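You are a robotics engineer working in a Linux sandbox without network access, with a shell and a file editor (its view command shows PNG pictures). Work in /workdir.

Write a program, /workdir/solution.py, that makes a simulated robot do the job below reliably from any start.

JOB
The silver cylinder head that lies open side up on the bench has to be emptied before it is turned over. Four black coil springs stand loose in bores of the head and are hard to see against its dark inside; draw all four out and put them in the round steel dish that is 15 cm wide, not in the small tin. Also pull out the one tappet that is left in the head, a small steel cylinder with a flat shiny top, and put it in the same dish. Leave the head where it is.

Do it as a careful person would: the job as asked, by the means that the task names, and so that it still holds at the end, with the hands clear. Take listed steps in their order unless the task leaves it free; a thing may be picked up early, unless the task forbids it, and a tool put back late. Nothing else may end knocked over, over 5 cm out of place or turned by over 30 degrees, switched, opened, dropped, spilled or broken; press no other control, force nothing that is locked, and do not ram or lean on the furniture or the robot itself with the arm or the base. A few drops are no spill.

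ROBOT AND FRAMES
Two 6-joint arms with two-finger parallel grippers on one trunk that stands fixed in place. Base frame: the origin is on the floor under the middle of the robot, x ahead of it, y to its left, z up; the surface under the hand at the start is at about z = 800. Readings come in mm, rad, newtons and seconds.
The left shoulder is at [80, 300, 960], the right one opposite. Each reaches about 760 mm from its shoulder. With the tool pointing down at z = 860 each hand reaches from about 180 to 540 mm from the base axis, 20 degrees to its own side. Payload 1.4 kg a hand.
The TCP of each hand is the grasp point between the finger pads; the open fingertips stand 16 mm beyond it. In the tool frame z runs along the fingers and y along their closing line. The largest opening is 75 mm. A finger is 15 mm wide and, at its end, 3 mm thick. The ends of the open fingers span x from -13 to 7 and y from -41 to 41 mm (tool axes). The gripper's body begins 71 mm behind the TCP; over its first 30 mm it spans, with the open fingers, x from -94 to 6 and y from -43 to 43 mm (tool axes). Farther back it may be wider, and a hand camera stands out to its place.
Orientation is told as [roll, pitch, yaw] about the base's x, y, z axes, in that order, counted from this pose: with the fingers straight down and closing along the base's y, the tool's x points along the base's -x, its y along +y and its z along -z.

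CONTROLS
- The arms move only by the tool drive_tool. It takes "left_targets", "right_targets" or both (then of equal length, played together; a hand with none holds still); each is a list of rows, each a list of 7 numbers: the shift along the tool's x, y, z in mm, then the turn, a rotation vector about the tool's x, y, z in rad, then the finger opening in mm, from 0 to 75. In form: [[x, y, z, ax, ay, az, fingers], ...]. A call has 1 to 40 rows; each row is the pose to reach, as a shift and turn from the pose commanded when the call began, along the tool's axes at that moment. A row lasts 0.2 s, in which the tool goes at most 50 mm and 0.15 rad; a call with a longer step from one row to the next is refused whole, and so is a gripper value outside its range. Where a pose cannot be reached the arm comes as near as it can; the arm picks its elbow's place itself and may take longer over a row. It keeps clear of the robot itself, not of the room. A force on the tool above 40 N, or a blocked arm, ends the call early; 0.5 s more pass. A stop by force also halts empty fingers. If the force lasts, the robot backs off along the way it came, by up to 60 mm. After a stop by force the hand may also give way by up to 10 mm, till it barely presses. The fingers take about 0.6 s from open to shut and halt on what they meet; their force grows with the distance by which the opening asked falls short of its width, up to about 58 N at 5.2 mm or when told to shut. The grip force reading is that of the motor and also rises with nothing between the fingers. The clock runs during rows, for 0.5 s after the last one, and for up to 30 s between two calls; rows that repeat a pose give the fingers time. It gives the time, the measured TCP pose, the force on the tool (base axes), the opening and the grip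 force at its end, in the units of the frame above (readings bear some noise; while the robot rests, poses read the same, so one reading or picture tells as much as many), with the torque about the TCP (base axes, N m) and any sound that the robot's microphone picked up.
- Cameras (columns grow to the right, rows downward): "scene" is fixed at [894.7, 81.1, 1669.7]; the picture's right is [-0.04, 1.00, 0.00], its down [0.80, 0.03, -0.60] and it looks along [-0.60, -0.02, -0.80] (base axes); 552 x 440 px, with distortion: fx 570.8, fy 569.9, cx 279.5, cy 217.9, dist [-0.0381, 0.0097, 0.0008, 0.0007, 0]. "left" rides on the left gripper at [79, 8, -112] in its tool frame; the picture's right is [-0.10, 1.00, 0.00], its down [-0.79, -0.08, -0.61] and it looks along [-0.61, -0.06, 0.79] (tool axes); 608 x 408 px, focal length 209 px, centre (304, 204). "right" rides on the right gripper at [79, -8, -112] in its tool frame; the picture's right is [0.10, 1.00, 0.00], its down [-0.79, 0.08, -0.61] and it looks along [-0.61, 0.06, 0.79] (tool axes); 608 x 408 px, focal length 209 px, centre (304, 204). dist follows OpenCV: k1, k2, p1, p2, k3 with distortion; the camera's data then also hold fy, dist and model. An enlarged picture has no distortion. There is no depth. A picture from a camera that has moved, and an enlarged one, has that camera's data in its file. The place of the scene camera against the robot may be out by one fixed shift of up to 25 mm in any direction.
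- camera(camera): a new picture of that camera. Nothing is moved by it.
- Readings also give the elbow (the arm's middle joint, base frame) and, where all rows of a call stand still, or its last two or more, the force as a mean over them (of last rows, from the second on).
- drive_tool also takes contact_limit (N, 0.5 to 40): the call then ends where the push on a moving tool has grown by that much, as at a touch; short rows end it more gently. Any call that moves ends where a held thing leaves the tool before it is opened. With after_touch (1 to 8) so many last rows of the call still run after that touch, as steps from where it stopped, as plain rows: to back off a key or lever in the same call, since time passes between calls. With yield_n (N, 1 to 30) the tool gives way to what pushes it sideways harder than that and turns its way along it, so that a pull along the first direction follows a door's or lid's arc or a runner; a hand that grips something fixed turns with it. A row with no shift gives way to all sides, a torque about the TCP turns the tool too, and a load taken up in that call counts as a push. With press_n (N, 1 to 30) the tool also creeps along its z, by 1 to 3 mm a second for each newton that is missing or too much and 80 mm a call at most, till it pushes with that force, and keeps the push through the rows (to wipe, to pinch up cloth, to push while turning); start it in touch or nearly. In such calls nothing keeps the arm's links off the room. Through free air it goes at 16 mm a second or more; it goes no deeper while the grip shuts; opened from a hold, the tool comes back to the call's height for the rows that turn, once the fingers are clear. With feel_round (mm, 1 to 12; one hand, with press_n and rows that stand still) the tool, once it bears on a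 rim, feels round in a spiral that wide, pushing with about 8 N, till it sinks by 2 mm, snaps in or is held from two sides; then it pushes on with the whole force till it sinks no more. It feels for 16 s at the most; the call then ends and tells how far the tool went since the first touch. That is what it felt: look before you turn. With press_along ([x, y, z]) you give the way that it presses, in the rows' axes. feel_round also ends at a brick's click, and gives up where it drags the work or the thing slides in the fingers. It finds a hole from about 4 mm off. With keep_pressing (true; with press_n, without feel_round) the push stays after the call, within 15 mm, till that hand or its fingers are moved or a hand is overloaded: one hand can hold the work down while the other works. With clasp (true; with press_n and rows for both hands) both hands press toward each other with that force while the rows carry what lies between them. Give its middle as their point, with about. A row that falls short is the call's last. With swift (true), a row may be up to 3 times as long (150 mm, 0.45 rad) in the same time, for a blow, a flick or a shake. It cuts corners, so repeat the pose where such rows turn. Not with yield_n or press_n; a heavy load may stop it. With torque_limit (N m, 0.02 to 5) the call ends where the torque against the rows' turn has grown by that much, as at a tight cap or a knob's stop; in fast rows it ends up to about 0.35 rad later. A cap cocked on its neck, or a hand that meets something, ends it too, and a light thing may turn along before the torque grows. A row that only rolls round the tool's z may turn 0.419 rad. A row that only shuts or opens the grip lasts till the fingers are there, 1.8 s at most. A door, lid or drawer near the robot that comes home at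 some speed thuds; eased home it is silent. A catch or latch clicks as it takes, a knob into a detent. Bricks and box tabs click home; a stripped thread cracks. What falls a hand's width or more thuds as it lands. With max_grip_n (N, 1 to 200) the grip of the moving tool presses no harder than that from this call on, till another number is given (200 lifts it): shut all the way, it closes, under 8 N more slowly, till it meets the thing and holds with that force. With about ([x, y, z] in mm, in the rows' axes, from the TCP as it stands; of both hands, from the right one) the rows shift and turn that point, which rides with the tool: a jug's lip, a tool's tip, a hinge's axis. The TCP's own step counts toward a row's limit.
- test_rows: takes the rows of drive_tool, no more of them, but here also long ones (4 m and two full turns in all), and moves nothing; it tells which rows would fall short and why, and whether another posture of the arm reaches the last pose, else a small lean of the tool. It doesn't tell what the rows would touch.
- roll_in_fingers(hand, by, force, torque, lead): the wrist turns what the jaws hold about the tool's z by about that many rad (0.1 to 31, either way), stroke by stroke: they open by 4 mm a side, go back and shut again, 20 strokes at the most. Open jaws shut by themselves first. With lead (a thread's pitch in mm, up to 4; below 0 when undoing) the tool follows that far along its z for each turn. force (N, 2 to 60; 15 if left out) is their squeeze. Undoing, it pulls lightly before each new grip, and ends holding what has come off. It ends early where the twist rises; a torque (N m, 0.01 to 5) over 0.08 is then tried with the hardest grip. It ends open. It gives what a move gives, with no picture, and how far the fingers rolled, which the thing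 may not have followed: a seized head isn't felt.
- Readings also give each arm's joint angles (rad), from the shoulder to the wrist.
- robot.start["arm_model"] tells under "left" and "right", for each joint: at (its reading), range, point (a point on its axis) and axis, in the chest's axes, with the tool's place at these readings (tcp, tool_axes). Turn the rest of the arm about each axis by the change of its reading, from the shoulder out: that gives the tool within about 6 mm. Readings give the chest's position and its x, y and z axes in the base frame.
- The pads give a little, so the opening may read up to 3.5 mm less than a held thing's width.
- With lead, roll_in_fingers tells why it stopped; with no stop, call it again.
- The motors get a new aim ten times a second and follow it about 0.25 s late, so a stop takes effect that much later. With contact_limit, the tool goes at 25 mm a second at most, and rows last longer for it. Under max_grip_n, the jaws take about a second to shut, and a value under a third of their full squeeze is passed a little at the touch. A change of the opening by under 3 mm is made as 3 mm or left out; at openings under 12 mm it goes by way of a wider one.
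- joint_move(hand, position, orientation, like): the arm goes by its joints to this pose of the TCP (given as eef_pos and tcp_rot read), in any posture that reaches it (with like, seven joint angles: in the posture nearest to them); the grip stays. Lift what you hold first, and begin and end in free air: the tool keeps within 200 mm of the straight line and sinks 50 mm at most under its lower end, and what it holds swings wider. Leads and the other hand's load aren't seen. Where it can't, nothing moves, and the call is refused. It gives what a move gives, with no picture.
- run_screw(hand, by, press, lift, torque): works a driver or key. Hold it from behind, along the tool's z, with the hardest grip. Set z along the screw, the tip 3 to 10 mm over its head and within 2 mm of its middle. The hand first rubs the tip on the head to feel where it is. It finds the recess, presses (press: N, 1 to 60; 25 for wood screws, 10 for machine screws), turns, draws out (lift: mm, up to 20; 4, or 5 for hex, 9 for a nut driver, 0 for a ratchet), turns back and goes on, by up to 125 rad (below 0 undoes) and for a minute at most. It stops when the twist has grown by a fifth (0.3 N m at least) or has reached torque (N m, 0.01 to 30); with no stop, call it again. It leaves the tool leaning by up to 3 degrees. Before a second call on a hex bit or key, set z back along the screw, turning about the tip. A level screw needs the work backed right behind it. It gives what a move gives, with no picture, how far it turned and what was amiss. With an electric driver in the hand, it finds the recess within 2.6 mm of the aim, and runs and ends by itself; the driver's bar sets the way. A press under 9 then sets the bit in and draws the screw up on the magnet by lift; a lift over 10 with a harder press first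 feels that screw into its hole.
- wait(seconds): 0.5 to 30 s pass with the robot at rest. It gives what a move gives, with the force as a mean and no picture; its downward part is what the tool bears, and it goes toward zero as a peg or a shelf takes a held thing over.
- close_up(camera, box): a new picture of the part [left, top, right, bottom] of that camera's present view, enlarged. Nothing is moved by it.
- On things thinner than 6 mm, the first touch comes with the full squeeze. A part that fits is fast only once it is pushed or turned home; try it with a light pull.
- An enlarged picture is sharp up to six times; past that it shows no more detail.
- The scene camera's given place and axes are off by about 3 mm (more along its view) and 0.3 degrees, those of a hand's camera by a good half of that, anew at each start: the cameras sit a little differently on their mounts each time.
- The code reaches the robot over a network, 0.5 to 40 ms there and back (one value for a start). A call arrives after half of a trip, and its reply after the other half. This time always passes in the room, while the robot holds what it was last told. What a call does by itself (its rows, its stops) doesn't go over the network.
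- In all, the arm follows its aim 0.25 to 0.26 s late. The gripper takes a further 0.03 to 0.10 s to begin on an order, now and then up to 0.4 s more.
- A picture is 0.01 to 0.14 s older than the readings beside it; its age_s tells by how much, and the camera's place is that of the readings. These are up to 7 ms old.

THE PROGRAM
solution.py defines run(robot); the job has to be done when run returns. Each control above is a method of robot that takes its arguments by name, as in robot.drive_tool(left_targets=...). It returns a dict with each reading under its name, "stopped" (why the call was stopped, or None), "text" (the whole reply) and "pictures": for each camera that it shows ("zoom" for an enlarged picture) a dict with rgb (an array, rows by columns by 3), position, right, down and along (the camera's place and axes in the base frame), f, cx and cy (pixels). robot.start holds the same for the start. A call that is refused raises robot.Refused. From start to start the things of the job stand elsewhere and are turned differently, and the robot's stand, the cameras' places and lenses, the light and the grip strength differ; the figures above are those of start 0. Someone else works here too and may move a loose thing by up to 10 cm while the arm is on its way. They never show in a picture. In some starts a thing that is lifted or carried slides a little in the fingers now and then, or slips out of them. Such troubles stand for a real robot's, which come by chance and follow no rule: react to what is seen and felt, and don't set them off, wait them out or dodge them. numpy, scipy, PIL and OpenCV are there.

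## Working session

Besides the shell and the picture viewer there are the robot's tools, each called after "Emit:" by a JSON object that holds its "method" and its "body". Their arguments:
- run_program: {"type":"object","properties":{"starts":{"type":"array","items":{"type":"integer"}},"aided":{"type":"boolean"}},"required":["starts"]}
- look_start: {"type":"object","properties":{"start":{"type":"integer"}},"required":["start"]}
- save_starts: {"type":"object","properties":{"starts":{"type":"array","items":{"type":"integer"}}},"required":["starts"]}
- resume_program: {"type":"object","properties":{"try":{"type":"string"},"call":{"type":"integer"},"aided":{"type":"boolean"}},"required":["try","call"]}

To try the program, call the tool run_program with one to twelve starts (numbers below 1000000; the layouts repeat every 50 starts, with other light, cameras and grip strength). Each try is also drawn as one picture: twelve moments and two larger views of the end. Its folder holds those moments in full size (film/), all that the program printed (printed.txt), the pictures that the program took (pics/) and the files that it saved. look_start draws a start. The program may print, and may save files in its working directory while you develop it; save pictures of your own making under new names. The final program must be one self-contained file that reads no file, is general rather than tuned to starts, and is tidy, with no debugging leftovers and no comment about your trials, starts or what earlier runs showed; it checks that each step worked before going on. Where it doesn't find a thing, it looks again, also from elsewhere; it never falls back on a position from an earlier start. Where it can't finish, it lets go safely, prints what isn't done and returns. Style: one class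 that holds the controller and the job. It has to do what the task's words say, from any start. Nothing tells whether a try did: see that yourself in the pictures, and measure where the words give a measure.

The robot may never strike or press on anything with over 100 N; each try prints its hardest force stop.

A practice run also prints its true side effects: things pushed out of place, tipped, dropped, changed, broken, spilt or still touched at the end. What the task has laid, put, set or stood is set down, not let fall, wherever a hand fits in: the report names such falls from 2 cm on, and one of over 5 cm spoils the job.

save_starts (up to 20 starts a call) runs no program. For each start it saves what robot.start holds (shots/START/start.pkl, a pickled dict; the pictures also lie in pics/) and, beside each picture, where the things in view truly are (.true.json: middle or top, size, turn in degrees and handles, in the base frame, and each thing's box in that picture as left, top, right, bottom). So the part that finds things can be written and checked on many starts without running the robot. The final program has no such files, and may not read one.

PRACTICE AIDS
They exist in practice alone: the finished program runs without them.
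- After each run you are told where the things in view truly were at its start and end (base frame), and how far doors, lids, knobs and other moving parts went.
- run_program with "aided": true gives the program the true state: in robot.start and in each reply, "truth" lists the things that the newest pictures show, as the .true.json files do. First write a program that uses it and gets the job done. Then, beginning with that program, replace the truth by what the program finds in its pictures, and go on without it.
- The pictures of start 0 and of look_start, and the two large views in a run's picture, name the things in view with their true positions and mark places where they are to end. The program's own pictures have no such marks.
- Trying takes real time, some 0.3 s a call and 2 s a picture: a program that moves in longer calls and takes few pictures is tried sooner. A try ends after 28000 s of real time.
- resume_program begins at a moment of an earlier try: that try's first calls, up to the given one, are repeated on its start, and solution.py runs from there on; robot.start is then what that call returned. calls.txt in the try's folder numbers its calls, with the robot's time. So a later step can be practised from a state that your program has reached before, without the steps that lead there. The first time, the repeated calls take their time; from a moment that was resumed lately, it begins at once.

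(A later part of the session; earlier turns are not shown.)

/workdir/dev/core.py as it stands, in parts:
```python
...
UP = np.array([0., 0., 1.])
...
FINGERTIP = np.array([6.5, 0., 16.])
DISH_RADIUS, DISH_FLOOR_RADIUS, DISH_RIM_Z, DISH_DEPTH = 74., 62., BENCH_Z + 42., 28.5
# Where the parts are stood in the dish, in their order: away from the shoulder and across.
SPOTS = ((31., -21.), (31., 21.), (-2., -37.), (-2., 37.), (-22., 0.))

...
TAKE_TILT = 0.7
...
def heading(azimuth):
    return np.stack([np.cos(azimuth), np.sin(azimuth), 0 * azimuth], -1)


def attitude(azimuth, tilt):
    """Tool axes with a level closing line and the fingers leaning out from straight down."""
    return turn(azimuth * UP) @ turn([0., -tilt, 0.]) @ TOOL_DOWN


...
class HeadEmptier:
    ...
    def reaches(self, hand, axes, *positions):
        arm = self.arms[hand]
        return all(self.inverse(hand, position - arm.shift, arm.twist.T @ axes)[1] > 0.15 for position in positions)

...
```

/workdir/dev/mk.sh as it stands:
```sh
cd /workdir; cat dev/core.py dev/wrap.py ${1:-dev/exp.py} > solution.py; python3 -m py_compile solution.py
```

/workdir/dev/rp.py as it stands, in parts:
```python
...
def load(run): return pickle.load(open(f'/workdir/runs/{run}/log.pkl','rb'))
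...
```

```bash
cd /workdir; sed -n 760,1075p dev/core.py; cat dev/wrap.py dev/exp.py dev/exp_drop.py; cat dev/rep.py
```

```text
        indices = [index for index, bore in enumerate(BORES) if bore[1] * side > 0]
        for index in indices:
            self.in_bores[index] = self.judge_bore(view, index)
        self.note("bores", str([(k, b.part.name, b.axis.round(1).tolist()) for k, b in enumerate(self.in_bores) if b]))
        return [index for index in indices if self.in_bores[index]]

    def judge_bore(self, view, index):
        """An empty bore is grey, a spring dark, a tappet's top bright. A part that was let slip may sit askew."""
        bore, earlier = BORES[index], [grasp.stance for grasp in self.grasps[index]]
        grey, shine = bore_looks(view, self.head_axes, self.head_origin, bore)
        if shine > 0.42:
            return stance(TAPPET, bore)
        if earlier and earlier[0].part is TAPPET:
            return stance(TAPPET, bore, (BORE_TOP - BORE_FLOOR - 3) * UP, spare=6.)
        if grey < 0.17 and earlier:
            guesses = spring_stances(bore)
            doubts = [sum(guess.axis @ tried.axis > 0.93 for tried in earlier[1:]) for guess in guesses]
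            scores = coil_scores(view, self.head_axes, self.head_origin, guesses) - 0.15 * np.array(doubts)
            return guesses[np.argmax(scores)]
        return stance(SPRING, bore) if grey < 0.17 else None

    def sight_dish(self):
        view = self.look("left")
        places = list(dish_places(view)) + ([] if self.dish is None else [self.dish])
        fit = max((locate_dish(view, place, pitch) for place in places for pitch in (-0.1, -0.05, 0., 0.05, 0.1)),
                  key=lambda fit: fit.support)
        if fit.support < 35 or fit.share < 0.38:
            self.note("no dish", fit.support, fit.share)
            return False
        self.dish = self.anchor("left", fit, DISH_RIM_Z)[1]
        return True

    def find_dish(self):
        for x, y in ((520, 240), (680, 240), (420, 330), (620, 420), (560, 80)):
            self.aim_camera("left", np.array([x, y, DISH_RIM_Z]), 320)
            if self.sight_dish():
                return
        raise RuntimeError("the dish is not to be seen")

    def look_into_dish(self):
        """Find the dish from close by, and measure how much of its floor is covered."""
        for _ in range(3):
            aimed_at = self.dish
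            self.aim_camera("left", aimed_at, 215)
            if not self.sight_dish():
                self.find_dish()
            elif np.linalg.norm(self.dish - aimed_at) < 30:
                view = self.look_closely("left", self.dish + 100 * heading(np.arange(12) * np.pi / 6))
                self.covered = covered_area(view, self.dish)
                self.note("covered", self.covered)
                return
        raise RuntimeError("the dish does not show clearly")

    def note(self, *values):
        pass

    # ------------------------------------------------------------ drawing a part out

    def plan_grasp(self, index):
        """The fingertip's goal and the tool's axes, in the head's frame, that leave the most room."""
        target, part = self.in_bores[index], self.in_bores[index].part
        hold = target.middle + (part.length / 2 - part.draw + 7) * target.axis
        posts = np.vstack([HEAD_POSTS] + [other.posts for other in self.in_bores if other])
        near = posts[np.linalg.norm(posts[:, :2] - hold[:2], axis=1) < 80]
        fingers, camera = finger_points(target.opening) - FINGERTIP, self.arms["right"].camera[0] - FINGERTIP
        ahead = self.head_axes.T @ heading(self.bearing("right", self.on_head(hold)))
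        grasps = []
        for swing in np.arange(-1.12, 1.13, 0.08):
            azimuth = np.arctan2(ahead[1], ahead[0]) + swing
            goal = hold - 7 * UP - 2 * heading(azimuth)
            for tilt in np.arange(0.45, 1.11, 0.05):
                axes = attitude(azimuth, tilt)
                room = min(clearance(goal + fingers @ axes.T, near), clearance(goal + [axes @ camera], posts) - 15)
                doubt = sum(np.linalg.norm(axes - grasp.axes) < 0.2 for grasp in self.grasps[index][1:])
                way = -target.axis @ axes
                askew = abs(giving_tilt(way) - np.arctan2(way[0], way[2]))
                if room > -2 and askew < 0.5:
                    merit = min(3 * room, room, 2.4) - tilt - abs(swing) - 0.7 * doubt - 4 * askew - 2 * abs(way[1])
                    grasps.append(SimpleNamespace(stance=target, hold=hold, goal=goal, axes=axes, merit=merit))
        for grasp in sorted(grasps, key=lambda grasp: -grasp.merit):
            position = self.on_head(grasp.goal - grasp.axes @ FINGERTIP)
            if self.reaches("right", self.head_axes @ grasp.axes, position, position + 45 * UP):
                self.note("grasp", index, grasp.merit, np.arccos(-grasp.axes[2, 2]), grasp.axes[:, 1], target.axis, np.arctan2(*(-target.axis @ grasp.axes)[[0, 2]]))
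                return grasp
        return None

    def reach_into_bore(self, grasp):
        """Bring the open fingers down round the part; tells whether they got deep enough."""
        goal, axes = grasp.goal, grasp.axes

        def miss():
            return self.on_head(goal) - self.fingertip("right")

        def sight(slack):
            if not self.sight_head(slack, 0.22):
                raise RuntimeError("the cylinder head is not where it was")

        def above(height, back):
            position, tool = self.on_head(goal - axes @ FINGERTIP) + (clear + height) * UP, self.head_axes @ axes
            return self.within_reach("right", position - back * heading(self.bearing("right", position)), tool), tool

        clear = max(grasp.stance.posts[-1, 2], 0) + 5 - goal[2]
        self.arms["right"].opening = grasp.stance.opening
        self.travel("right", *above(50, 15))
        sight(5.)
        self.move("right", *above(30, 3))
        for gap in (18, 12, 8, 5, 3):
            self.close_in("right", miss(), -UP, clear + gap)
            if gap > 10:
                sight(3.)
            self.note("hover", -miss(), clear)
            if gap < 15 and np.linalg.norm(miss()[:2]) < 1.3:
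                break
        for gap in (clear, 9, 3, 0):
            self.close_in("right", miss() * [0.6, 0.8, 1], -UP, gap)
            self.note("down", -miss(), self.state["right_ft_force"])
        if -miss()[2] > 2.5:
            self.close_in("right", miss() * UP, -UP, 0)
            self.note("down", -miss(), self.state["right_ft_force"])
        return -miss()[2] < 0.45 * grasp.stance.part.draw

    def draw_out(self, index, grasp):
        target, part = grasp.stance, grasp.stance.part
        self.grasps[index].append(grasp)
        if not (self.reach_into_bore(grasp) and self.grip("right", part)):
            self.note("missed", self.state["right_opening"])
            self.set_fingers("right", target.opening)
            raise RuntimeError(f"the fingers did not get hold of a {part.name}")
        position, axes = self.pose("right")
        self.note("grip", self.state["right_opening"], self.fingertip("right") - self.on_head(grasp.goal))
        way = unit(-self.head_axes @ target.axis @ axes * [1, 0, 1])
        end = (self.on_head(grasp.hold) - position) @ axes * [1, 0, 1] + (part.length - part.draw + 7) * way
        self.arms["right"].load = SimpleNamespace(part=part, end=end, way=way, place=(position, axes), offers=0)
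        self.in_bores[index] = None
        self.nudge("right", 42 * UP, pace=8.)
        self.rise("right", 28.)

    def pick(self):
        """Draw out the next part that is due, still in the head, and not yet given up."""
        if self.head_origin is None:
            self.find_head()
        for part in [part for part in (SPRING, TAPPET) if part in self.due]:
            for side in (1, -1):
                for index in reversed(self.survey(side)):
                    if self.in_bores[index].part is part and len(self.grasps[index]) < MOST_GRASPS:
                        grasp = self.plan_grasp(index)
                        if grasp:
                            return self.draw_out(index, grasp)
        raise RuntimeError(f"no {self.due[0].name} is to be seen within the fingers' reach")

    # ------------------------------------------------------------ passing it on

    def offer(self, goal, giving, way, empty):
        """Lead the part's free end to the goal between the left fingers; tells whether they have got it."""
        held, offset, unseen = self.arms["right"].load, self.hands_offset, 0
        self.move("right", goal - offset - 30 * way - giving @ held.end, giving, 20.)
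        for step in range(18):
            view, (position, axes) = self.look("left", PASS_BOX), self.pose("right")
            end = position + axes @ held.end
            seen = find_part_end(view, empty, held.part, end + offset, -axes @ held.way)
            self.note("offer", seen is not None and seen - end, seen is not None and (seen - goal) @ np.column_stack([PASS_WAY, LEFT_LEAN, RIGHT_LEAN]))
            if seen is None:
                unseen += 1
                if unseen > 2:
                    break
                self.close_in("right", goal - end - offset, way, 18)
                continue
            offset, miss = seen - end, goal - seen
            if np.linalg.norm(miss) < min(2.5 + 0.3 * step, 5.5):
                if self.grip("left", held.part):
                    self.hands_offset = offset
                    return True
                self.set_fingers("left", 70)
            ahead, aside = miss @ way, np.linalg.norm(np.cross(miss, way))
            if ahead < -4.5:
                self.nudge("right", miss - 22 * way, pace=7.)
            else:
                self.close_in("right", miss, way, max(0.5 * ahead - 4, 0.8 * aside - 3, 0))
        return False

    def hand_over(self):
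        left, right = self.arms["left"], self.arms["right"]
        held, part = right.load, right.load.part
        held.offers += 1
        giving = holding(PASS_WAY, RIGHT_LEAN, giving_tilt(held.way))
        taking = holding(-PASS_WAY, LEFT_LEAN, TAKE_TILT)
        way = unit(PASS_WAY + 0.7 * LEFT_LEAN)
        self.travel("right", MEETING - 120 * way - giving @ held.end, giving)
        left.opening = 70.
        self.travel("left", MEETING - part.take * PASS_WAY + LEFT_LEAN - taking @ FINGERTIP, taking)
        empty = self.look("left", PASS_BOX)
        axes = self.pose("left")[1] @ taking.T
        goal = self.fingertip("left") + axes @ (part.take * PASS_WAY - LEFT_LEAN)
        try:
            if not self.offer(goal, axes @ giving, way, empty):
                raise RuntimeError(f"the left hand could not take the {part.name} over")
            self.note("take", self.state["left_opening"], self.state["right_opening"])
            left.load, right.load, self.sent = SimpleNamespace(part=part), None, part
        finally:
            self.set_fingers(*("right", 2 * part.radius + 22) if left.load else ("left", 70))
            self.nudge("right", -70 * PASS_WAY)

    # ------------------------------------------------------------ setting it down

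    def plan_setting(self, part):
        """The fingertip's goal, as an offset from the dish, and the tool's axes for the next spot."""
        azimuth = self.bearing("left", self.dish)
        distance = np.linalg.norm((self.dish - self.arms["left"].points[0])[:2])
        outward, across = SPOTS[self.stood % len(SPOTS)]
        goal = ((outward - np.clip(distance - 660, 0, 14)) * heading(azimuth) + across * heading(azimuth + np.pi / 2)
                + (part.length - part.take - DISH_DEPTH - 1) * UP)
        for tilt in np.arange(TAKE_TILT, 1.25, 0.03):
            axes = attitude(azimuth, tilt)
            position = self.dish + goal - axes @ FINGERTIP
            if self.reaches("left", axes, position, position + 60 * UP):
                self.note("spot", self.dish + goal, tilt)
                break
        return goal, axes

    def set_down(self):
        self.look_into_dish()
        goal, axes = self.plan_setting(self.sent)
        seen_at = self.dish
        self.travel("left", self.within_reach("left", self.dish + goal + 75 * UP - axes @ FINGERTIP, axes), axes)
        if not self.sight_dish() or np.linalg.norm(self.dish - seen_at) > 20:
            raise RuntimeError("the dish is not where it was")
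        for gap in (30, 8, 0, 0):
            self.close_in("left", self.dish + goal - self.fingertip("left"), -UP, gap)
            miss = self.dish + goal - self.fingertip("left")
            self.note("lower", -miss, self.state["left_ft_force"])
            if gap == 0 and miss[2] > -2.5:
                break
        if np.linalg.norm(miss) > 12:
            raise RuntimeError(f"the {self.sent.name} does not get down to the dish's floor")
        self.stood += 1
        self.release("left")
        self.nudge("left", 60 * UP, pace=10.)

    def check_dish(self):
        """Count the part that has left the left hand, if it shows in the dish."""
        before = self.covered
        self.look_into_dish()
        part, self.sent = self.sent, None
        if self.covered < before + 250:
            raise RuntimeError(f"a {part.name} has not arrived in the dish")
        self.due.remove(part)

    # ------------------------------------------------------------ the job

    def prepare(self):
        for hand in ("right", "left"):
            if not self.arms[hand].camera:
                self.nudge(hand, np.array([-20., 0., 90.]), pace=25.)
                self.calibrate_camera(hand)
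        self.find_dish()

    def next_step(self):
        if self.dish is None:
            return self.prepare
        if self.sent:
            return self.set_down if self.arms["left"].load else self.check_dish
        if self.arms["right"].load:
            return self.hand_over if self.arms["right"].load.offers < 3 else self.let_go
        return self.pick

    def withdraw(self):
        """Lift both hands clear of the work and bring them to rest."""
        for hand in ("right", "left"):
            rise = GASKET_Z + 50 - self.fingertip(hand)[2]
            if rise > 10:
                self.nudge(hand, min(rise, 35) * UP, pace=10.)
                self.rise(hand, max(rise - 35, 0))
            self.travel(hand, REST[hand], attitude(0., 0.9))

    def let_go(self):
        """Put what a hand still holds back into its bore, or down where the dish was last seen."""
        for hand, arm in self.arms.items():
            if arm.load:
                if hand == "left":
                    goal, axes = self.plan_setting(arm.load.part)
                    arm.load.place = self.within_reach(hand, self.dish + goal - axes @ FINGERTIP, axes), axes
                position, axes = arm.load.place
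                self.travel(hand, self.within_reach(hand, position + 75 * UP, axes), axes)
                self.move(hand, position + 30 * UP, axes)
                for gap in (10, 0):
                    self.close_in(hand, position - self.pose(hand)[0], -UP, gap)
                arm.load, opening = None, arm.load.part.opening
                self.set_fingers(hand, opening)
                self.withdraw()

    def attempt(self, step):
        try:
            step()
            return True
        except (RuntimeError, self.robot.Refused) as trouble:
            print("Setback:", trouble)
            self.note("TROUBLE", trouble)
            return False

    def run(self):
        while self.due and self.setbacks < MOST_SETBACKS:
            if not self.attempt(self.next_step()):
                self.setbacks += 1
                self.attempt(self.withdraw)
        self.attempt(self.let_go)
        self.attempt(self.withdraw)
        missing = ", ".join(part.name for part in self.due)
        print(f"Not done. Not seen in the dish: {missing}." if missing else "Done: all five parts are in the dish.")


def run(robot):
    HeadEmptier(robot).run()


# ---- development wrapper
import pickle, traceback
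class Spy:
    def __init__(s, robot):
        s.robot = robot; s.start = robot.start; s.Refused = robot.Refused; s.log = []; s.n = 0; s.lines = []
    def __getattr__(s, name):
        def call(**kw):
            r = getattr(s.robot, name)(**kw); s.n += 1
            pics = r.get('pictures') or {}
            keep = {}
            for c, p in pics.items():
                if name in ('camera', 'close_up'):
                    keep[c] = {k: v for k, v in p.items()}
            s.log.append(dict(n=s.n, call=name, kw=kw, reply={k: v for k, v in r.items() if k != 'pictures'}, pics=keep))
            if r.get('stopped'): s.lines.append(f'{s.n} STOP {r["stopped"]}')
            for l in r['text'].split('\n'):
                if l and not l.startswith(('left_', 'right_', 'chest', 't:', 'taken', 'left joints allow', 'right joints allow')) and name != 'close_up': s.lines.append(f'{s.n} TEXT {l[:200]}')
            return r
        return call
def fmt(v):
    if isinstance(v, (np.ndarray, list, tuple)):
        try: return np.array2string(np.asarray(v, float), precision=2 if np.abs(np.asarray(v, float)).max() < 2 else 1, suppress_small=True, max_line_width=200)
        except Exception: return str(v)
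    return f'{v:.2f}' if isinstance(v, (float, np.floating)) else str(v)
def dev_run(robot, body):
    spy = Spy(robot); job = HeadEmptier(spy); spy.views = []
    job.note = lambda *v: spy.lines.append(f'{spy.n} t={job.state["t"]} ' + ' '.join(map(fmt, v)))
    look = job.look
    def logged(*a, **k):
        v = look(*a, **k)
        spy.log[-1]['job'] = dict(arms={h: dict(vars(m)) for h, m in job.arms.items()}, state={k: x for k, x in job.state.items() if k != 'pictures'}, head=(job.head_axes, job.head_origin), dish=job.dish)
        return v
    job.look = logged
    try: body(job)
    except Exception: spy.lines.append(traceback.format_exc()); print(traceback.format_exc()[-600:])
    finally:
        open('notes.txt', 'w').write('\n'.join(spy.lines) + '\n'); pickle.dump(spy.log, open('log.pkl', 'wb'))
def true_things(job, name):
    return [np.array(t['centre']) for t in job.robot.start['truth'] if name in t['name'] and 'centre' in t]
def run(robot):
    def body(j):
        att = j.attempt
        def attempt(step):
            ok = att(step)
            if not ok:
                for c in ('scene', 'left', 'right'): j.robot.camera(camera=c)
            return ok
        j.attempt = attempt
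        j.run()
    dev_run(robot, body)
def run(robot):
    def body(j):
        rnd = np.random.default_rng(int(abs(robot.start['right_eef_pos'][0]) * 10))
        att, nudge, done = j.attempt, j.nudge, set()
        globals()['MOST_SETBACKS'] = 16
        def attempt(step):
            ok = att(step)
            if not ok:
                for c in ('scene', 'left', 'right'): j.robot.camera(camera=c)
            return ok
        def nudge2(hand, offset, *a, **k):
            if hand == 'right' and np.allclose(offset, 42 * UP) and len(j.due) not in done:
                done.add(len(j.due)); part = j.arms['right'].load.part
                z = j.fingertip('right')[2]
                nudge('right', 18 * UP, pace=8.)
                for _ in range(4):
                    if j.fingertip('right')[2] < z + 17: nudge('right', 4 * UP)
                a = rnd.choice([0, np.pi]) + rnd.uniform(-.4, .4); p = j.fingertip('right')
                for _ in range(5 if part is SPRING else 0):
                    if np.linalg.norm((j.fingertip('right') - p)[:2]) < 4.2: nudge('right', 3 * heading(a))
                j.note('DROP', j.fingertip('right')[2] - z, j.fingertip('right') - p)
                j.set_fingers('right', part.opening)
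                j.arms['right'].load = None
                raise RuntimeError('test drop')
            nudge(hand, offset, *a, **k)
        sv = j.survey
        def survey(side):
            r = sv(side)
            h = [np.array(t['centre']) for t in robot.start['truth'] if 'cylinder head' in t['name']][0]
            j.note('TRUTH', str([(np.round(np.array(t['centre']) - h).astype(int).tolist(), t['tilt']) for t in j.robot.log[-1]['reply'].get('truth', []) if ('valve spring' in t['name'] or t['name'] == 'number one tappet') and t['centre'][2] > 890]))
            return r
        j.attempt, j.nudge, j.survey = attempt, nudge2, survey
        j.run()
    dev_run(robot, body)
import sys,glob,re,numpy as np
for f in sorted(glob.glob(f'/workdir/runs/{sys.argv[1]}_*/notes.txt')):
    L=open(f).read().split('\n'); print(f.split('/')[-2],end=': ')
    num=lambda l:[float(x) for x in re.findall(r'-?\d+\.?\d*',l.split(' ',3)[3])]
    G=np.array([num(l) for l in L if re.match(r'\d+ t=\S+ grip ',l)]); 
    O=[num(L[i-1])[-3:] for i,l in enumerate(L) if re.match(r'\d+ t=\S+ take ',l) and ' offer ' in L[i-1]]
    C=[num(l)[0] for l in L if re.match(r'\d+ t=\S+ covered ',l)]
    print('grips',len(G),np.abs(G[:,1:]).max(0) if len(G) else '','offers',sum(' offer ' in l for l in L),'None',sum(' offer False' in l for l in L),np.abs(O).max(0) if O else '','cov',np.diff(C)[::2].astype(int))
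    for l in L:
        if re.search('TROUBLE|TEXT|no head|no dish|Error|LOOSE',l) and 'heard: pop' not in l: print('    ',l[:150])
```

```bash
cd /workdir; bash dev/mk.sh; tail -15 solution.py
```

```text
    finally:
        open('notes.txt', 'w').write('\n'.join(spy.lines) + '\n'); pickle.dump(spy.log, open('log.pkl', 'wb'))
def true_things(job, name):
    return [np.array(t['centre']) for t in job.robot.start['truth'] if name in t['name'] and 'centre' in t]
def run(robot):
    def body(j):
        att = j.attempt
        def attempt(step):
            ok = att(step)
            if not ok:
                for c in ('scene', 'left', 'right'): j.robot.camera(camera=c)
            return ok
        j.attempt = attempt
        j.run()
    dev_run(robot, body)
```

Emit:
{"method": "run_program", "body": {"starts": [116,121,123,156], "aided": true}}

```text
start 116: the program ran to its end; ended at 504 s after 322 calls; force stops 0; side effects: none; picture: runs/021_start116/film.png
truly, at the start (base frame, mm): valve spring middle [483.0, -146.0, 916.0], turned -90.0 degrees; spring dish top [427.0, 333.0, 814.0], turned 1.0 degrees; valve spring middle [483.0, -92.0, 916.0], turned -90.0 degrees; valve spring middle [483.0, -58.0, 916.0], turned -90.0 degrees; valve spring middle [483.0, -6.0, 916.0], turned -90.0 degrees; number one tappet middle [482.0, 29.0, 907.0], turned -90.0 degrees; spring dish middle [427.0, 333.0, 821.0], turned 1.0 degrees; twin-cam cylinder head middle [488.0, -120.0, 880.0], turned -90.0 degrees
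truly, at the end (base frame, mm): valve spring middle [420.0, 371.0, 835.0], turned -143.0 degrees; spring dish top [427.0, 333.0, 814.0], turned 1.0 degrees; valve spring middle [432.0, 295.0, 835.0], turned -155.0 degrees; valve spring middle [458.0, 359.0, 835.0], turned -128.0 degrees; valve spring middle [462.0, 315.0, 835.0], turned -154.0 degrees; number one tappet middle [404.0, 329.0, 826.0], turned -116.0 degrees; spring dish middle [427.0, 333.0, 821.0], turned 1.0 degrees; twin-cam cylinder head middle [488.0, -120.0, 880.0], turned -90.0 degrees; stripped engine middle [858.0, -378.0, 1102.0], turned -115.0 degrees
truly, parts that move: flywheel turns from 0 (shut) to 360 (open) degrees: -0 at the start, -0 to -0 on the way, -0 at the end
Done: all five parts are in the dish.

start 121: the program ran to its end; ended at 540 s after 338 calls; force stops 0; side effects: none; picture: runs/021_start121/film.png
truly, at the start (base frame, mm): valve spring middle [583.0, -196.0, 916.0], turned -90.0 degrees; spring dish top [520.0, 177.0, 814.0], turned 173.0 degrees; valve spring middle [583.0, -142.0, 916.0], turned -90.0 degrees; valve spring middle [583.0, -108.0, 916.0], turned -90.0 degrees; valve spring middle [583.0, -56.0, 916.0], turned -90.0 degrees; number one tappet middle [582.0, -21.0, 907.0], turned -90.0 degrees; spring dish middle [520.0, 177.0, 821.0], turned 173.0 degrees; twin-cam cylinder head middle [588.0, -170.0, 880.0], turned -90.0 degrees
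truly, at the end (base frame, mm): valve spring middle [526.0, 215.0, 835.0], turned -168.0 degrees; spring dish top [520.0, 177.0, 814.0], turned 173.0 degrees; valve spring middle [509.0, 141.0, 835.0], turned 177.0 degrees; valve spring middle [560.0, 190.0, 835.0], turned -152.0 degrees; valve spring middle [551.0, 148.0, 835.0], turned -174.0 degrees; number one tappet middle [496.0, 183.0, 826.0], turned -133.0 degrees; spring dish middle [520.0, 177.0, 821.0], turned 173.0 degrees; twin-cam cylinder head middle [588.0, -170.0, 880.0], turned -90.0 degrees
truly, parts that move: flywheel turns from 0 (shut) to 360 (open) degrees: -0 at the start, -0 to -0 on the way, -0 at the end
Done: all five parts are in the dish.

start 123: the program ran to its end; ended at 515 s after 352 calls; force stops 0; side effects: none; picture: runs/021_start123/film.png
truly, at the start (base frame, mm): valve spring middle [583.0, -246.0, 916.0], turned -90.0 degrees; spring dish top [741.0, 183.0, 814.0], turned -177.0 degrees; valve spring middle [583.0, -192.0, 916.0], turned -90.0 degrees; valve spring middle [583.0, -158.0, 916.0], turned -90.0 degrees; valve spring middle [583.0, -106.0, 916.0], turned -90.0 degrees; number one tappet middle [582.0, -71.0, 907.0], turned -90.0 degrees; twin-cam cylinder head middle [588.0, -220.0, 880.0], turned -90.0 degrees; spring dish middle [741.0, 183.0, 821.0], turned -177.0 degrees
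truly, at the end (base frame, mm): valve spring middle [733.0, 224.0, 835.0], turned 162.0 degrees; spring dish top [741.0, 183.0, 814.0], turned -177.0 degrees; valve spring middle [722.0, 147.0, 835.0], turned 177.0 degrees; valve spring middle [767.0, 201.0, 835.0], turned 171.0 degrees; valve spring middle [761.0, 159.0, 835.0], turned -169.0 degrees; number one tappet middle [707.0, 190.0, 826.0], turned -134.0 degrees; twin-cam cylinder head middle [588.0, -220.0, 880.0], turned -90.0 degrees; spring dish middle [741.0, 183.0, 821.0], turned -177.0 degrees
truly, parts that move: degreaser bottle trigger turns from 0 (shut) to 20 (open) degrees: -0 at the start, -0 to -0 on the way, -0 at the end; flywheel turns from 0 (shut) to 360 (open) degrees: -0 at the start, -0 to -0 on the way, -0 at the end
Done: all five parts are in the dish.

start 156: the program ran to its end; ended at 498 s after 323 calls; force stops 0; side effects: none; picture: runs/021_start156/film.png
truly, at the start (base frame, mm): valve spring middle [583.0, -146.0, 916.0], turned -90.0 degrees; spring dish top [702.0, 303.0, 814.0], turned -22.0 degrees; valve spring middle [583.0, -92.0, 916.0], turned -90.0 degrees; valve spring middle [583.0, -58.0, 916.0], turned -90.0 degrees; valve spring middle [583.0, -6.0, 916.0], turned -90.0 degrees; number one tappet middle [582.0, 29.0, 907.0], turned -90.0 degrees; twin-cam cylinder head middle [588.0, -120.0, 880.0], turned -90.0 degrees; spring dish middle [702.0, 303.0, 821.0], turned -22.0 degrees
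truly, at the end (base frame, mm): valve spring middle [697.0, 345.0, 835.0], turned -146.0 degrees; spring dish top [702.0, 303.0, 814.0], turned -22.0 degrees; valve spring middle [701.0, 265.0, 835.0], turned -160.0 degrees; valve spring middle [739.0, 328.0, 835.0], turned 179.0 degrees; valve spring middle [742.0, 280.0, 835.0], turned -155.0 degrees; number one tappet middle [679.0, 305.0, 826.0], turned -149.0 degrees; twin-cam cylinder head middle [588.0, -120.0, 880.0], turned -90.0 degrees; spring dish middle [702.0, 303.0, 821.0], turned -22.0 degrees
truly, parts that move: degreaser bottle trigger turns from 0 (shut) to 20 (open) degrees: -0 at the start, -0 to -0 on the way, -0 at the end; flywheel turns from 0 (shut) to 360 (open) degrees: -0 at the start, -0 to -0 on the way, -0 at the end
Done: all five parts are in the dish.
```

```bash
cd /workdir; python3 dev/rep.py 021; cp dev/core.py dev/core_v4.py
```

```text
021_start116: grips 5 [0.56 0.62 1.7 ] offers 18 None 0 [2.3  2.9  1.12] cov [ 741  740 1183 1030 1210]
021_start121: grips 5 [1.04 0.73 2.9 ] offers 21 None 0 [2.  2.2 2.4] cov [ 630  691 1346 1256 1098]
021_start123: grips 5 [0.39 0.5  2.5 ] offers 26 None 0 [2.2 3.5 3.3] cov [ 870  974 1309 1404 1062]
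     11 t=29.2 no dish 50.12 0.36
021_start156: grips 5 [1.46 1.01 3.  ] offers 17 None 0 [2.4  2.   0.75] cov [ 448  533 1072 1081 1351]
```

View /workdir/runs/021_start123/film.png

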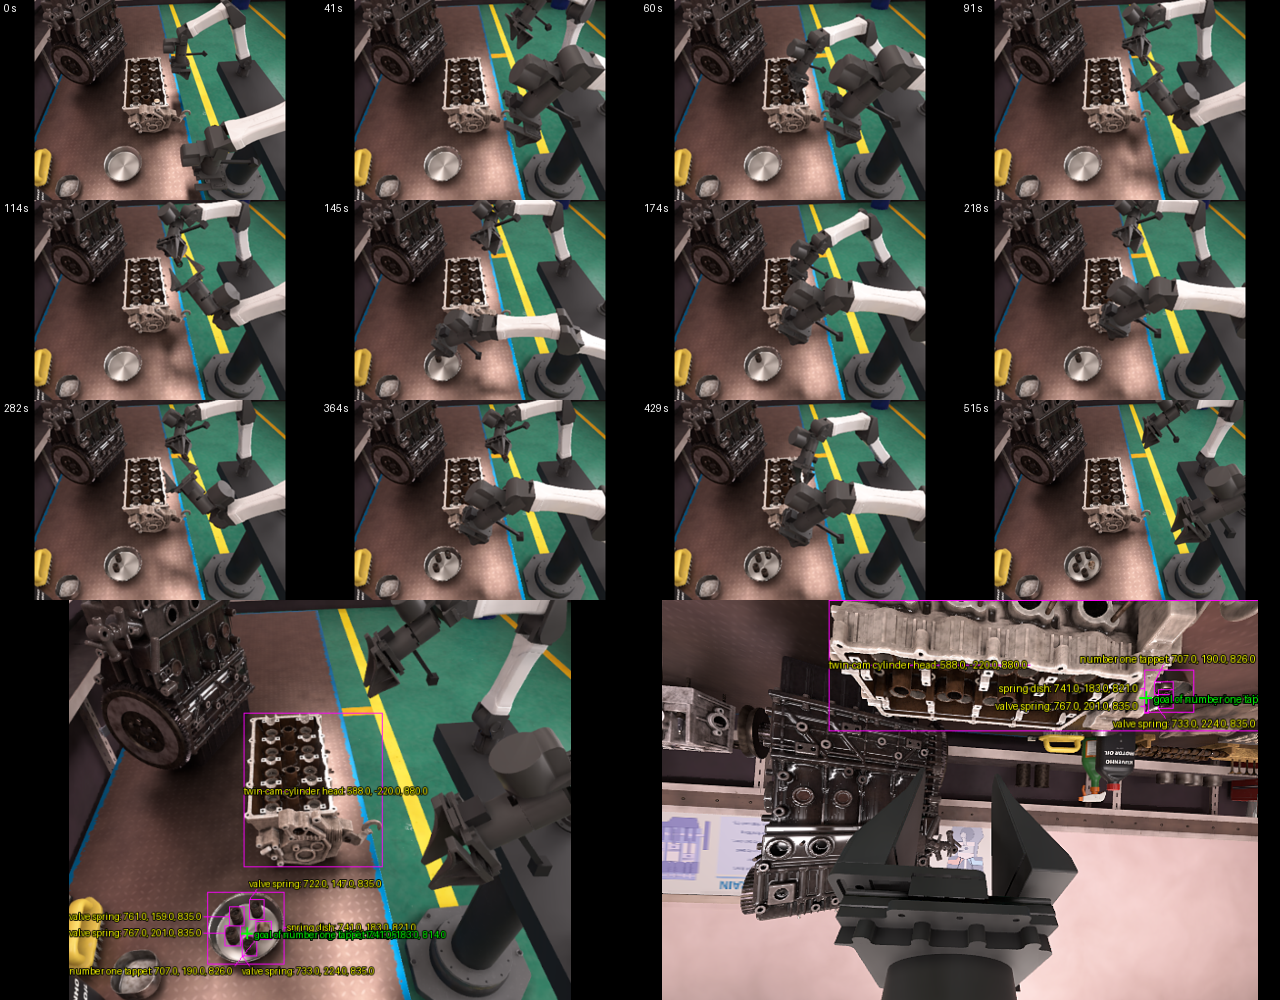

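```bash
cd /workdir; ls shots | head -40; python3 - <<'E'
import json,glob
f=sorted(glob.glob('shots/*/pics/*scene.true.json'))[0]
d=json.load(open(f))
for t in (d if isinstance(d,list) else d.get('things',d)):
    print(json.dumps(t)[:420])
E
```

```text
0
1
10
11
12
13
14
15
16
17
18
19
2
20
21
22
23
24
25
26
27
28
29
3
4
5
6
7
8
9
{"name": "valve spring", "centre": [533.0, -146.0, 916.0], "size": [22.0, 22.0, 43.0], "yaw": -90.0, "tilt": 0, "foot_top_z": [894.0, 937.0], "box": [103, 312, 126, 336]}
{"name": "spring dish", "top": [497.0, 301.0, 814.0], "size": [94.0, 94.0], "yaw": 178.0}
{"name": "valve spring", "centre": [533.0, -92.0, 916.0], "size": [22.0, 22.0, 43.0], "yaw": -90.0, "tilt": 0, "foot_top_z": [895.0, 938.0], "box": [142, 313, 162, 338]}
{"name": "valve spring", "centre": [533.0, -58.0, 916.0], "size": [22.0, 22.0, 43.0], "yaw": -90.0, "tilt": 0, "foot_top_z": [895.0, 938.0], "box": [166, 314, 186, 338]}
{"name": "valve spring", "centre": [533.0, -6.0, 916.0], "size": [22.0, 22.0, 43.0], "yaw": -90.0, "tilt": 0, "foot_top_z": [895.0, 938.0], "box": [203, 314, 223, 340]}
{"name": "number one tappet", "centre": [532.0, 29.0, 907.0], "size": [28.0, 28.0, 24.0], "yaw": -90.0, "tilt": 0, "foot_top_z": [895.0, 919.0], "box": [227, 319, 248, 340]}
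{"name": "spring dish", "centre": [497.0, 301.0, 821.0], "size": [150.0, 146.0, 42.0], "yaw": 178.0, "tilt": 0, "foot_top_z": [800.0, 842.0], "box": [369, 295, 466, 381]}
{"name": "twin-cam cylinder head", "centre": [538.0, -120.0, 880.0], "size": [501.0, 306.0, 162.0], "yaw": -90.0, "tilt": 0, "foot_top_z": [799.0, 962.0], "box": [-2, 247, 309, 441]}
```

```bash
cd /workdir; ls runs/021_start156; cat > dev/ends.py <<'E'
import sys,glob,pickle,numpy as np
for pat in sys.argv[1:]:
  for f in sorted(glob.glob(f'/workdir/runs/{pat}_*/log.pkl')):
    L=pickle.load(open(f,'rb')); dish=None; parts=None
    for e in L:
        T=e['reply'].get('truth') or []
        d=[t for t in T if t['name']=='spring dish' and 'centre' in t]
        p=[t for t in T if ('valve spring'==t['name'] or t['name']=='number one tappet') and t['centre'][2]<850]
        if d and p and (parts is None or len(p)>=len(parts)): dish,parts=np.array(d[0]['centre']),p
    if parts is None: continue
    az=np.arctan2(dish[1]-300,dish[0]-80); R=np.array([[np.cos(az),np.sin(az)],[-np.sin(az),np.cos(az)]])
    o=[R@(np.array(t['centre'])-dish)[:2] for t in parts]
    o.sort(key=lambda v:(-round(v[0]/18),v[1]))
    print(f.split('/')[-2],int(np.linalg.norm(dish[:2]-[80,300])),' '.join(f'({v[0]:.0f},{v[1]:.0f})r{np.linalg.norm(v):.0f}' for v in o),[t['tilt'] for t in parts])
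E
python3 dev/ends.py 014 015 016 017 021
```

```text
calls.txt
film
film.png
log.pkl
notes.txt
pics
printed.txt
solution.py
014_start52 459 (35,-21)r40 (28,23)r36 (-1,-38)r38 (-3,38)r38 (-25,0)r25 [180, 180, 180, 180, 180]
014_start56 622 (35,-24)r42 [180]
014_start66 348 (38,-20)r43 (32,24)r40 (3,-39)r40 (-4,37)r37 (-28,-2)r28 [180, 180, 180, 180, 180]
014_start71 456 (29,-20)r35 (34,25)r43 (0,-38)r38 (-3,39)r39 (-25,-1)r25 [180, 180, 180, 180, 180]
014_start73 671 (33,-19)r38 (27,23)r36 (-14,-38)r40 (-14,39)r42 (-38,1)r38 [180, 180, 180, 180, 180]
014_start78 607 (38,-22)r44 (36,22)r42 (4,-40)r40 (-2,38)r38 (-28,0)r28 [180, 180, 180, 180, 180]
015_start50 417 (32,-22)r39 (37,23)r44 (1,-38)r38 (-1,39)r39 (-24,2)r24 [180, 180, 180, 180, 180]
015_start51 524 (35,-22)r41 (31,22)r38 (-1,-39)r39 (-0,39)r39 [180, 180, 180, 180]
015_start53 429 (31,-22)r38 (37,22)r43 (1,-39)r39 (-0,39)r39 (-25,1)r25 [180, 180, 180, 180, 180]
015_start54 521 (34,-21)r40 (32,22)r39 (-2,-39)r39 (-0,39)r39 (-22,1)r22 [180, 180, 180, 180, 180]
015_start55 443 (31,-23)r39 (31,23)r39 (-1,-38)r38 (2,40)r40 (-23,2)r23 [180, 180, 180, 180, 180]
015_start56 622 (40,-22)r46 (40,25)r47 (3,-38)r38 (0,41)r41 (-25,3)r25 [180, 180, 180, 180, 180]
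015_start57 476 (38,-23)r45 (35,24)r42 (1,-37)r37 (2,38)r38 (-21,1)r21 [180, 180, 180, 180, 180]
015_start58 404 (34,-21)r40 (28,23)r37 [180, 180]
015_start62 481 (30,-22)r37 (28,23)r36 (-8,-38)r39 (-5,40)r40 (-25,2)r25 [180, 180, 180, 180, 180]
015_start63 535 (37,-22)r43 (37,21)r43 (2,-38)r38 (5,37)r37 (-23,1)r23 [180, 180, 180, 180, 180]
015_start65 439 (33,-21)r39 (35,21)r41 (-2,-37)r37 (-1,37)r37 (-25,1)r25 [180, 180, 180, 180, 180]
015_start68 632 (41,-22)r46 (41,23)r47 (3,-37)r37 (5,40)r41 (-26,1)r26 [180, 180, 180, 180, 180]
016_start100 417 (31,-23)r39 (36,22)r42 (-2,-38)r38 (-1,40)r40 (-28,3)r28 [180, 180, 180, 180, 180]
016_start51 524 (34,-22)r40 (31,22)r38 (0,-38)r38 (-4,39)r39 (-26,1)r26 [180, 180, 180, 180, 180]
016_start55 443 (35,-24)r42 (30,23)r38 (0,-37)r37 (5,41)r41 (-22,2)r22 [180, 180, 180, 180, 180]
016_start58 404 (29,-21)r35 (33,22)r40 [180, 180]
017_start101 524 (35,-20)r40 (34,23)r41 (-2,-38)r38 (-0,37)r37 (-27,2)r27 [180, 180, 180, 180, 180]
017_start102 459 (36,-21)r41 (30,24)r38 (1,-39)r39 (-1,38)r38 (-26,0)r26 [180, 180, 180, 180, 180]
017_start106 622 (39,-23)r45 (38,24)r45 (-3,-38)r38 (3,41)r41 (-25,3)r25 [180, 180, 180, 180, 180]
017_start58 404 (30,-23)r38 (27,24)r36 (-3,-40)r40 (-6,40)r40 (-23,1)r23 [180, 180, 180, 180, 180]
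021_start116 348 (33,-21)r39 (33,23)r40 (1,-38)r38 (-3,38)r39 (-23,-2)r23 [180, 180, 180, 180, 180]
021_start121 456 (38,-20)r42 (35,23)r42 (-1,-38)r38 (-4,38)r38 (-25,-1)r25 [180, 180, 180, 180, 180]
021_start123 671 (24,-20)r31 (22,22)r32 (-12,-39)r41 (-15,39)r42 (-35,1)r35 [180, 180, 180, 180, 180]
021_start156 622 (40,-23)r46 (37,25)r45 (-1,-38)r38 (-5,42)r42 (-23,2)r23 [180, 180, 180, 180, 180]
```

```bash
cd /workdir; for s in 021_start156 021_start123 021_start121 015_start68 015_start63 014_start78; do echo $s; grep -E " spot | lower " runs/$s/notes.txt | awk '/spot/{if(p)print p; print} {p=$0} END{print p}' | cut -c1-110; done
```

```text
021_start156
59 t=109.2 spot [729.  286.6 834.5] 0.88
65 t=118.3 lower [ 4.7 -1.2  0.4] [ 7.7 -0.6  2.5]
124 t=200.8 spot [728.4 327.4 834.5] 0.88
130 t=209.8 lower [ 0.88  0.4  -0.81] [ 2.9 -0.7  1.3]
183 t=289.0 spot [695.6 268.4 834.5] 0.76
189 t=297.5 lower [ 0.9  -0.54  0.8 ] [ 0.4 -0.1  1.1]
249 t=383.1 spot [694.9 342.6 834.5] 0.76
255 t=391.8 lower [0.8 0.6 2.1] [-0.7 -0.1  0.9]
308 t=470.9 spot [675.4 305.1 821.5] 0.70
314 t=479.4 lower [2.2 0.4 1.6] [ 2.8 -0.2  2.6]
021_start123
91 t=132.7 spot [749.1 165.9 834.5] 1.00
97 t=141.4 lower [ 1.4 -0.5  2.3] [ 4.8 -0.7  0.6]
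154 t=221.6 spot [755.4 207.5 834.5] 1.00
160 t=231.1 lower [-0.27 -1.15  1.72] [-6.9  1.6  2.3]
212 t=308.2 spot [714.2 156.  834.5] 0.85
218 t=316.9 lower [5.2 0.5 0.6] [14.1 -3.2  0.7]
279 t=400.4 spot [725.3 229.2 834.5] 0.85
285 t=408.7 lower [0.36 0.4  1.02] [ 2.2 -0.4  1. ]
337 t=488.3 spot [699.5 195.4 821.5] 0.76
343 t=496.5 lower [ 4.2 -0.5  1.6] [ 9.  -2.2  2.1]
021_start121
65 t=115.9 spot [541.9 152.4 834.5] 0.70
71 t=125.9 lower [ 0.91 -1.2   0.1 ] [-1.4  0.7  1.1]
127 t=213.4 spot [553.3 193.4 834.5] 0.70
133 t=223.7 lower [0.27 0.22 0.33] [ 1.  -1.3  2.3]
185 t=304.6 spot [506.7 145.1 834.5] 0.70
191 t=315.1 lower [ 0.01 -0.37 -0.27] [-0.2  0.5  2. ]
250 t=403.3 spot [525.6 216.4 834.5] 0.70
256 t=413.7 lower [ 0.13  0.12 -0.58] [0.  0.  1.7]
321 t=505.8 spot [496.6 186.2 821.5] 0.70
327 t=516.5 lower [ 1.03 -0.12 -0.06] [ 1.3 -1.7  1.4]
015_start68
51 t=98.1 spot [727.2 176.6 834.5] 0.91
56 t=107.0 lower [ 0.2 -0.6 -4.2] [0.  1.1 0.8]
100 t=174.8 spot [734.2 217.3 834.5] 0.94
105 t=184.0 lower [ 0.16  0.74 -0.45] [ 0.5 -0.6  1.5]
146 t=251.1 spot [692.3 164.8 834.5] 0.79
151 t=259.3 lower [ 0.6 -0.   2.7] [ 8.1 -1.7  1.8]
195 t=328.1 spot [703.4 238.  834.5] 0.79
200 t=336.2 lower [1.06 0.32 1.37] [1.5 0.1 1.8]
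245 t=404.5 spot [680.8 205.2 821.5] 0.73
250 t=412.4 lower [-0.37  0.38 -0.63] [ 1.4 -0.8  1.2]
015_start63
46 t=94.3 spot [642.9 279.2 834.5] 0.70
51 t=103.2 lower [ 1.43 -0.42  0.9 ] [-6.4  1.   1.7]
92 t=171.5 spot [643.5 322.3 834.5] 0.70
97 t=180.3 lower [ 0.06 -0.05  0.46] [ 0.9 -0.1  1.7]
138 t=245.3 spot [610.2 264.  834.5] 0.70
143 t=254.4 lower [-0.69 -0.42 -0.38] [-4.1  1.1  2.5]
187 t=323.9 spot [610.1 338.  834.5] 0.70
192 t=332.9 lower [0.12 0.14 0.43] [ 0.1 -0.7  2.2]
233 t=399.9 spot [590.9 300.5 821.5] 0.70
238 t=409.4 lower [ 0.23 -0.09  0.81] [-3.3  0.1  3.6]
014_start78
46 t=95.3 spot [713.8 263.3 834.5] 0.76
51 t=102.7 lower [-1.3  -0.3  -1.81] [-15.5   1.4  -0.6]
92 t=166.2 spot [714.8 304.8 834.5] 0.76
97 t=173.5 lower [ 1.   0.4 -3.4] [13.4 -0.4  0.6]
137 t=235.9 spot [680.5 247.9 834.5] 0.70
142 t=243.6 lower [-0.5 -0.9  2.5] [-1.8  0.3  1.4]
186 t=310.1 spot [682.7 322.3 834.5] 0.70
191 t=317.8 lower [1.  0.1 2.7] [ 1.4 -0.5  1.6]
232 t=383.0 spot [661.2 285.3 821.5] 0.70
237 t=391.1 lower [0.46 0.5  0.44] [-0.4 -0.5  2. ]
```

```bash
cd /workdir; python3 - <<'E'
s=open('dev/core.py').read()
old=s[s.index('        goal = ((outward - np.clip(distance - 660'):s.index('            if self.reaches("left", axes, position, position + 60 * UP):')]
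new='''        outward -= np.clip(distance - 660, 0, 10)
        overhang = part.length - part.take
        for tilt in np.arange(TAKE_TILT, 1.25, 0.03):
            axes = attitude(azimuth, tilt)
            goal = ((outward - overhang * np.sin(tilt - TAKE_TILT)) * heading(azimuth)
                    + across * heading(azimuth + np.pi / 2) + (overhang - DISH_DEPTH - 1) * UP)
            position = self.dish + goal - axes @ FINGERTIP
'''
s=s.replace(old,new).replace('SPOTS = ((31., -21.), (31., 21.), (-2., -37.), (-2., 37.), (-22., 0.))','SPOTS = ((30., -21.), (30., 21.), (-3., -37.), (-3., 36.), (-23., 0.))')
open('dev/core.py','w').write(s)
E
sed -n '/def plan_setting/,/def set_down/p' dev/core.py; cat dev/exp_drop2.py | head -50
```

```text
    def plan_setting(self, part):
        """The fingertip's goal, as an offset from the dish, and the tool's axes for the next spot."""
        azimuth = self.bearing("left", self.dish)
        distance = np.linalg.norm((self.dish - self.arms["left"].points[0])[:2])
        outward, across = SPOTS[self.stood % len(SPOTS)]
        outward -= np.clip(distance - 660, 0, 10)
        overhang = part.length - part.take
        for tilt in np.arange(TAKE_TILT, 1.25, 0.03):
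            axes = attitude(azimuth, tilt)
            goal = ((outward - overhang * np.sin(tilt - TAKE_TILT)) * heading(azimuth)
                    + across * heading(azimuth + np.pi / 2) + (overhang - DISH_DEPTH - 1) * UP)
            position = self.dish + goal - axes @ FINGERTIP
            if self.reaches("left", axes, position, position + 60 * UP):
                self.note("spot", self.dish + goal, tilt)
                break
        return goal, axes

    def set_down(self):
def run(robot):
    def body(j):
        rnd = np.random.default_rng(int(abs(robot.start['right_eef_pos'][0]) * 10))
        j.nudge('right', np.array([-20., 0., 90.]), pace=25.); j.calibrate_camera('right'); j.find_head()
        def truth():
            v = j.robot.log[-1]['reply'].get('truth', [])
            h = [np.array(t['centre']) for t in robot.start['truth'] if 'cylinder head' in t['name']][0]
            j.note('TRUTH', str([(t['name'][-6:], list(np.round(np.array(t['centre']) - h, 1).tolist())) for t in v if 'valve spring' in t['name'] or t['name'] == 'number one tappet']))
        for index, part, shift in ((7, TAPPET, 0), (7, TAPPET, 0), (6, SPRING, 7), (5, SPRING, 7), (4, SPRING, 7), (3, SPRING, 7)):
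            try:
                j.survey(1 if index > 3 else -1); truth()
                if j.contents().get(index) is not part: continue
                goal, axes = j.plan_grasp(part, index)
                if j.reach_into_bore(part, goal, axes) and j.grip('right', part):
                    z = j.fingertip('right')[2]
                    j.nudge('right', 18 * UP, pace=8.)
                    for _ in range(4):
                        if j.fingertip('right')[2] < z + 17: j.nudge('right', 4 * UP)
                    a = rnd.uniform(0, 2 * np.pi); p = j.fingertip('right')
                    for _ in range(5):
                        if np.linalg.norm((j.fingertip('right') - p)[:2]) < shift * 0.6: j.nudge('right', 3 * heading(a))
                    j.note('DROP', index, j.fingertip('right')[2] - z, j.fingertip('right') - p)
                j.set_fingers('right', part.opening)
                j.nudge('right', 30 * UP, pace=8.); j.rise('right', 30)
            except RuntimeError as e:
                j.note('TROUBLE', e); j.nudge('right', 30 * UP, pace=8.); j.rise('right', 30)
        for k in range(2):
            j.setbacks = k
            j.survey(1); truth(); j.survey(-1); truth()
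    dev_run(robot, body)
```

```bash
cd /workdir; sed 's/        att, nudge, done = j.attempt, j.nudge, set()/        att, nudge, done = j.attempt, j.nudge, set(); j.due = [SPRING, TAPPET]/' dev/exp_drop.py > dev/exp_drop3.py; grep -n "j.due = " dev/exp_drop3.py; bash dev/mk.sh dev/exp_drop3.py
```

```text
4:        att, nudge, done = j.attempt, j.nudge, set(); j.due = [SPRING, TAPPET]
```

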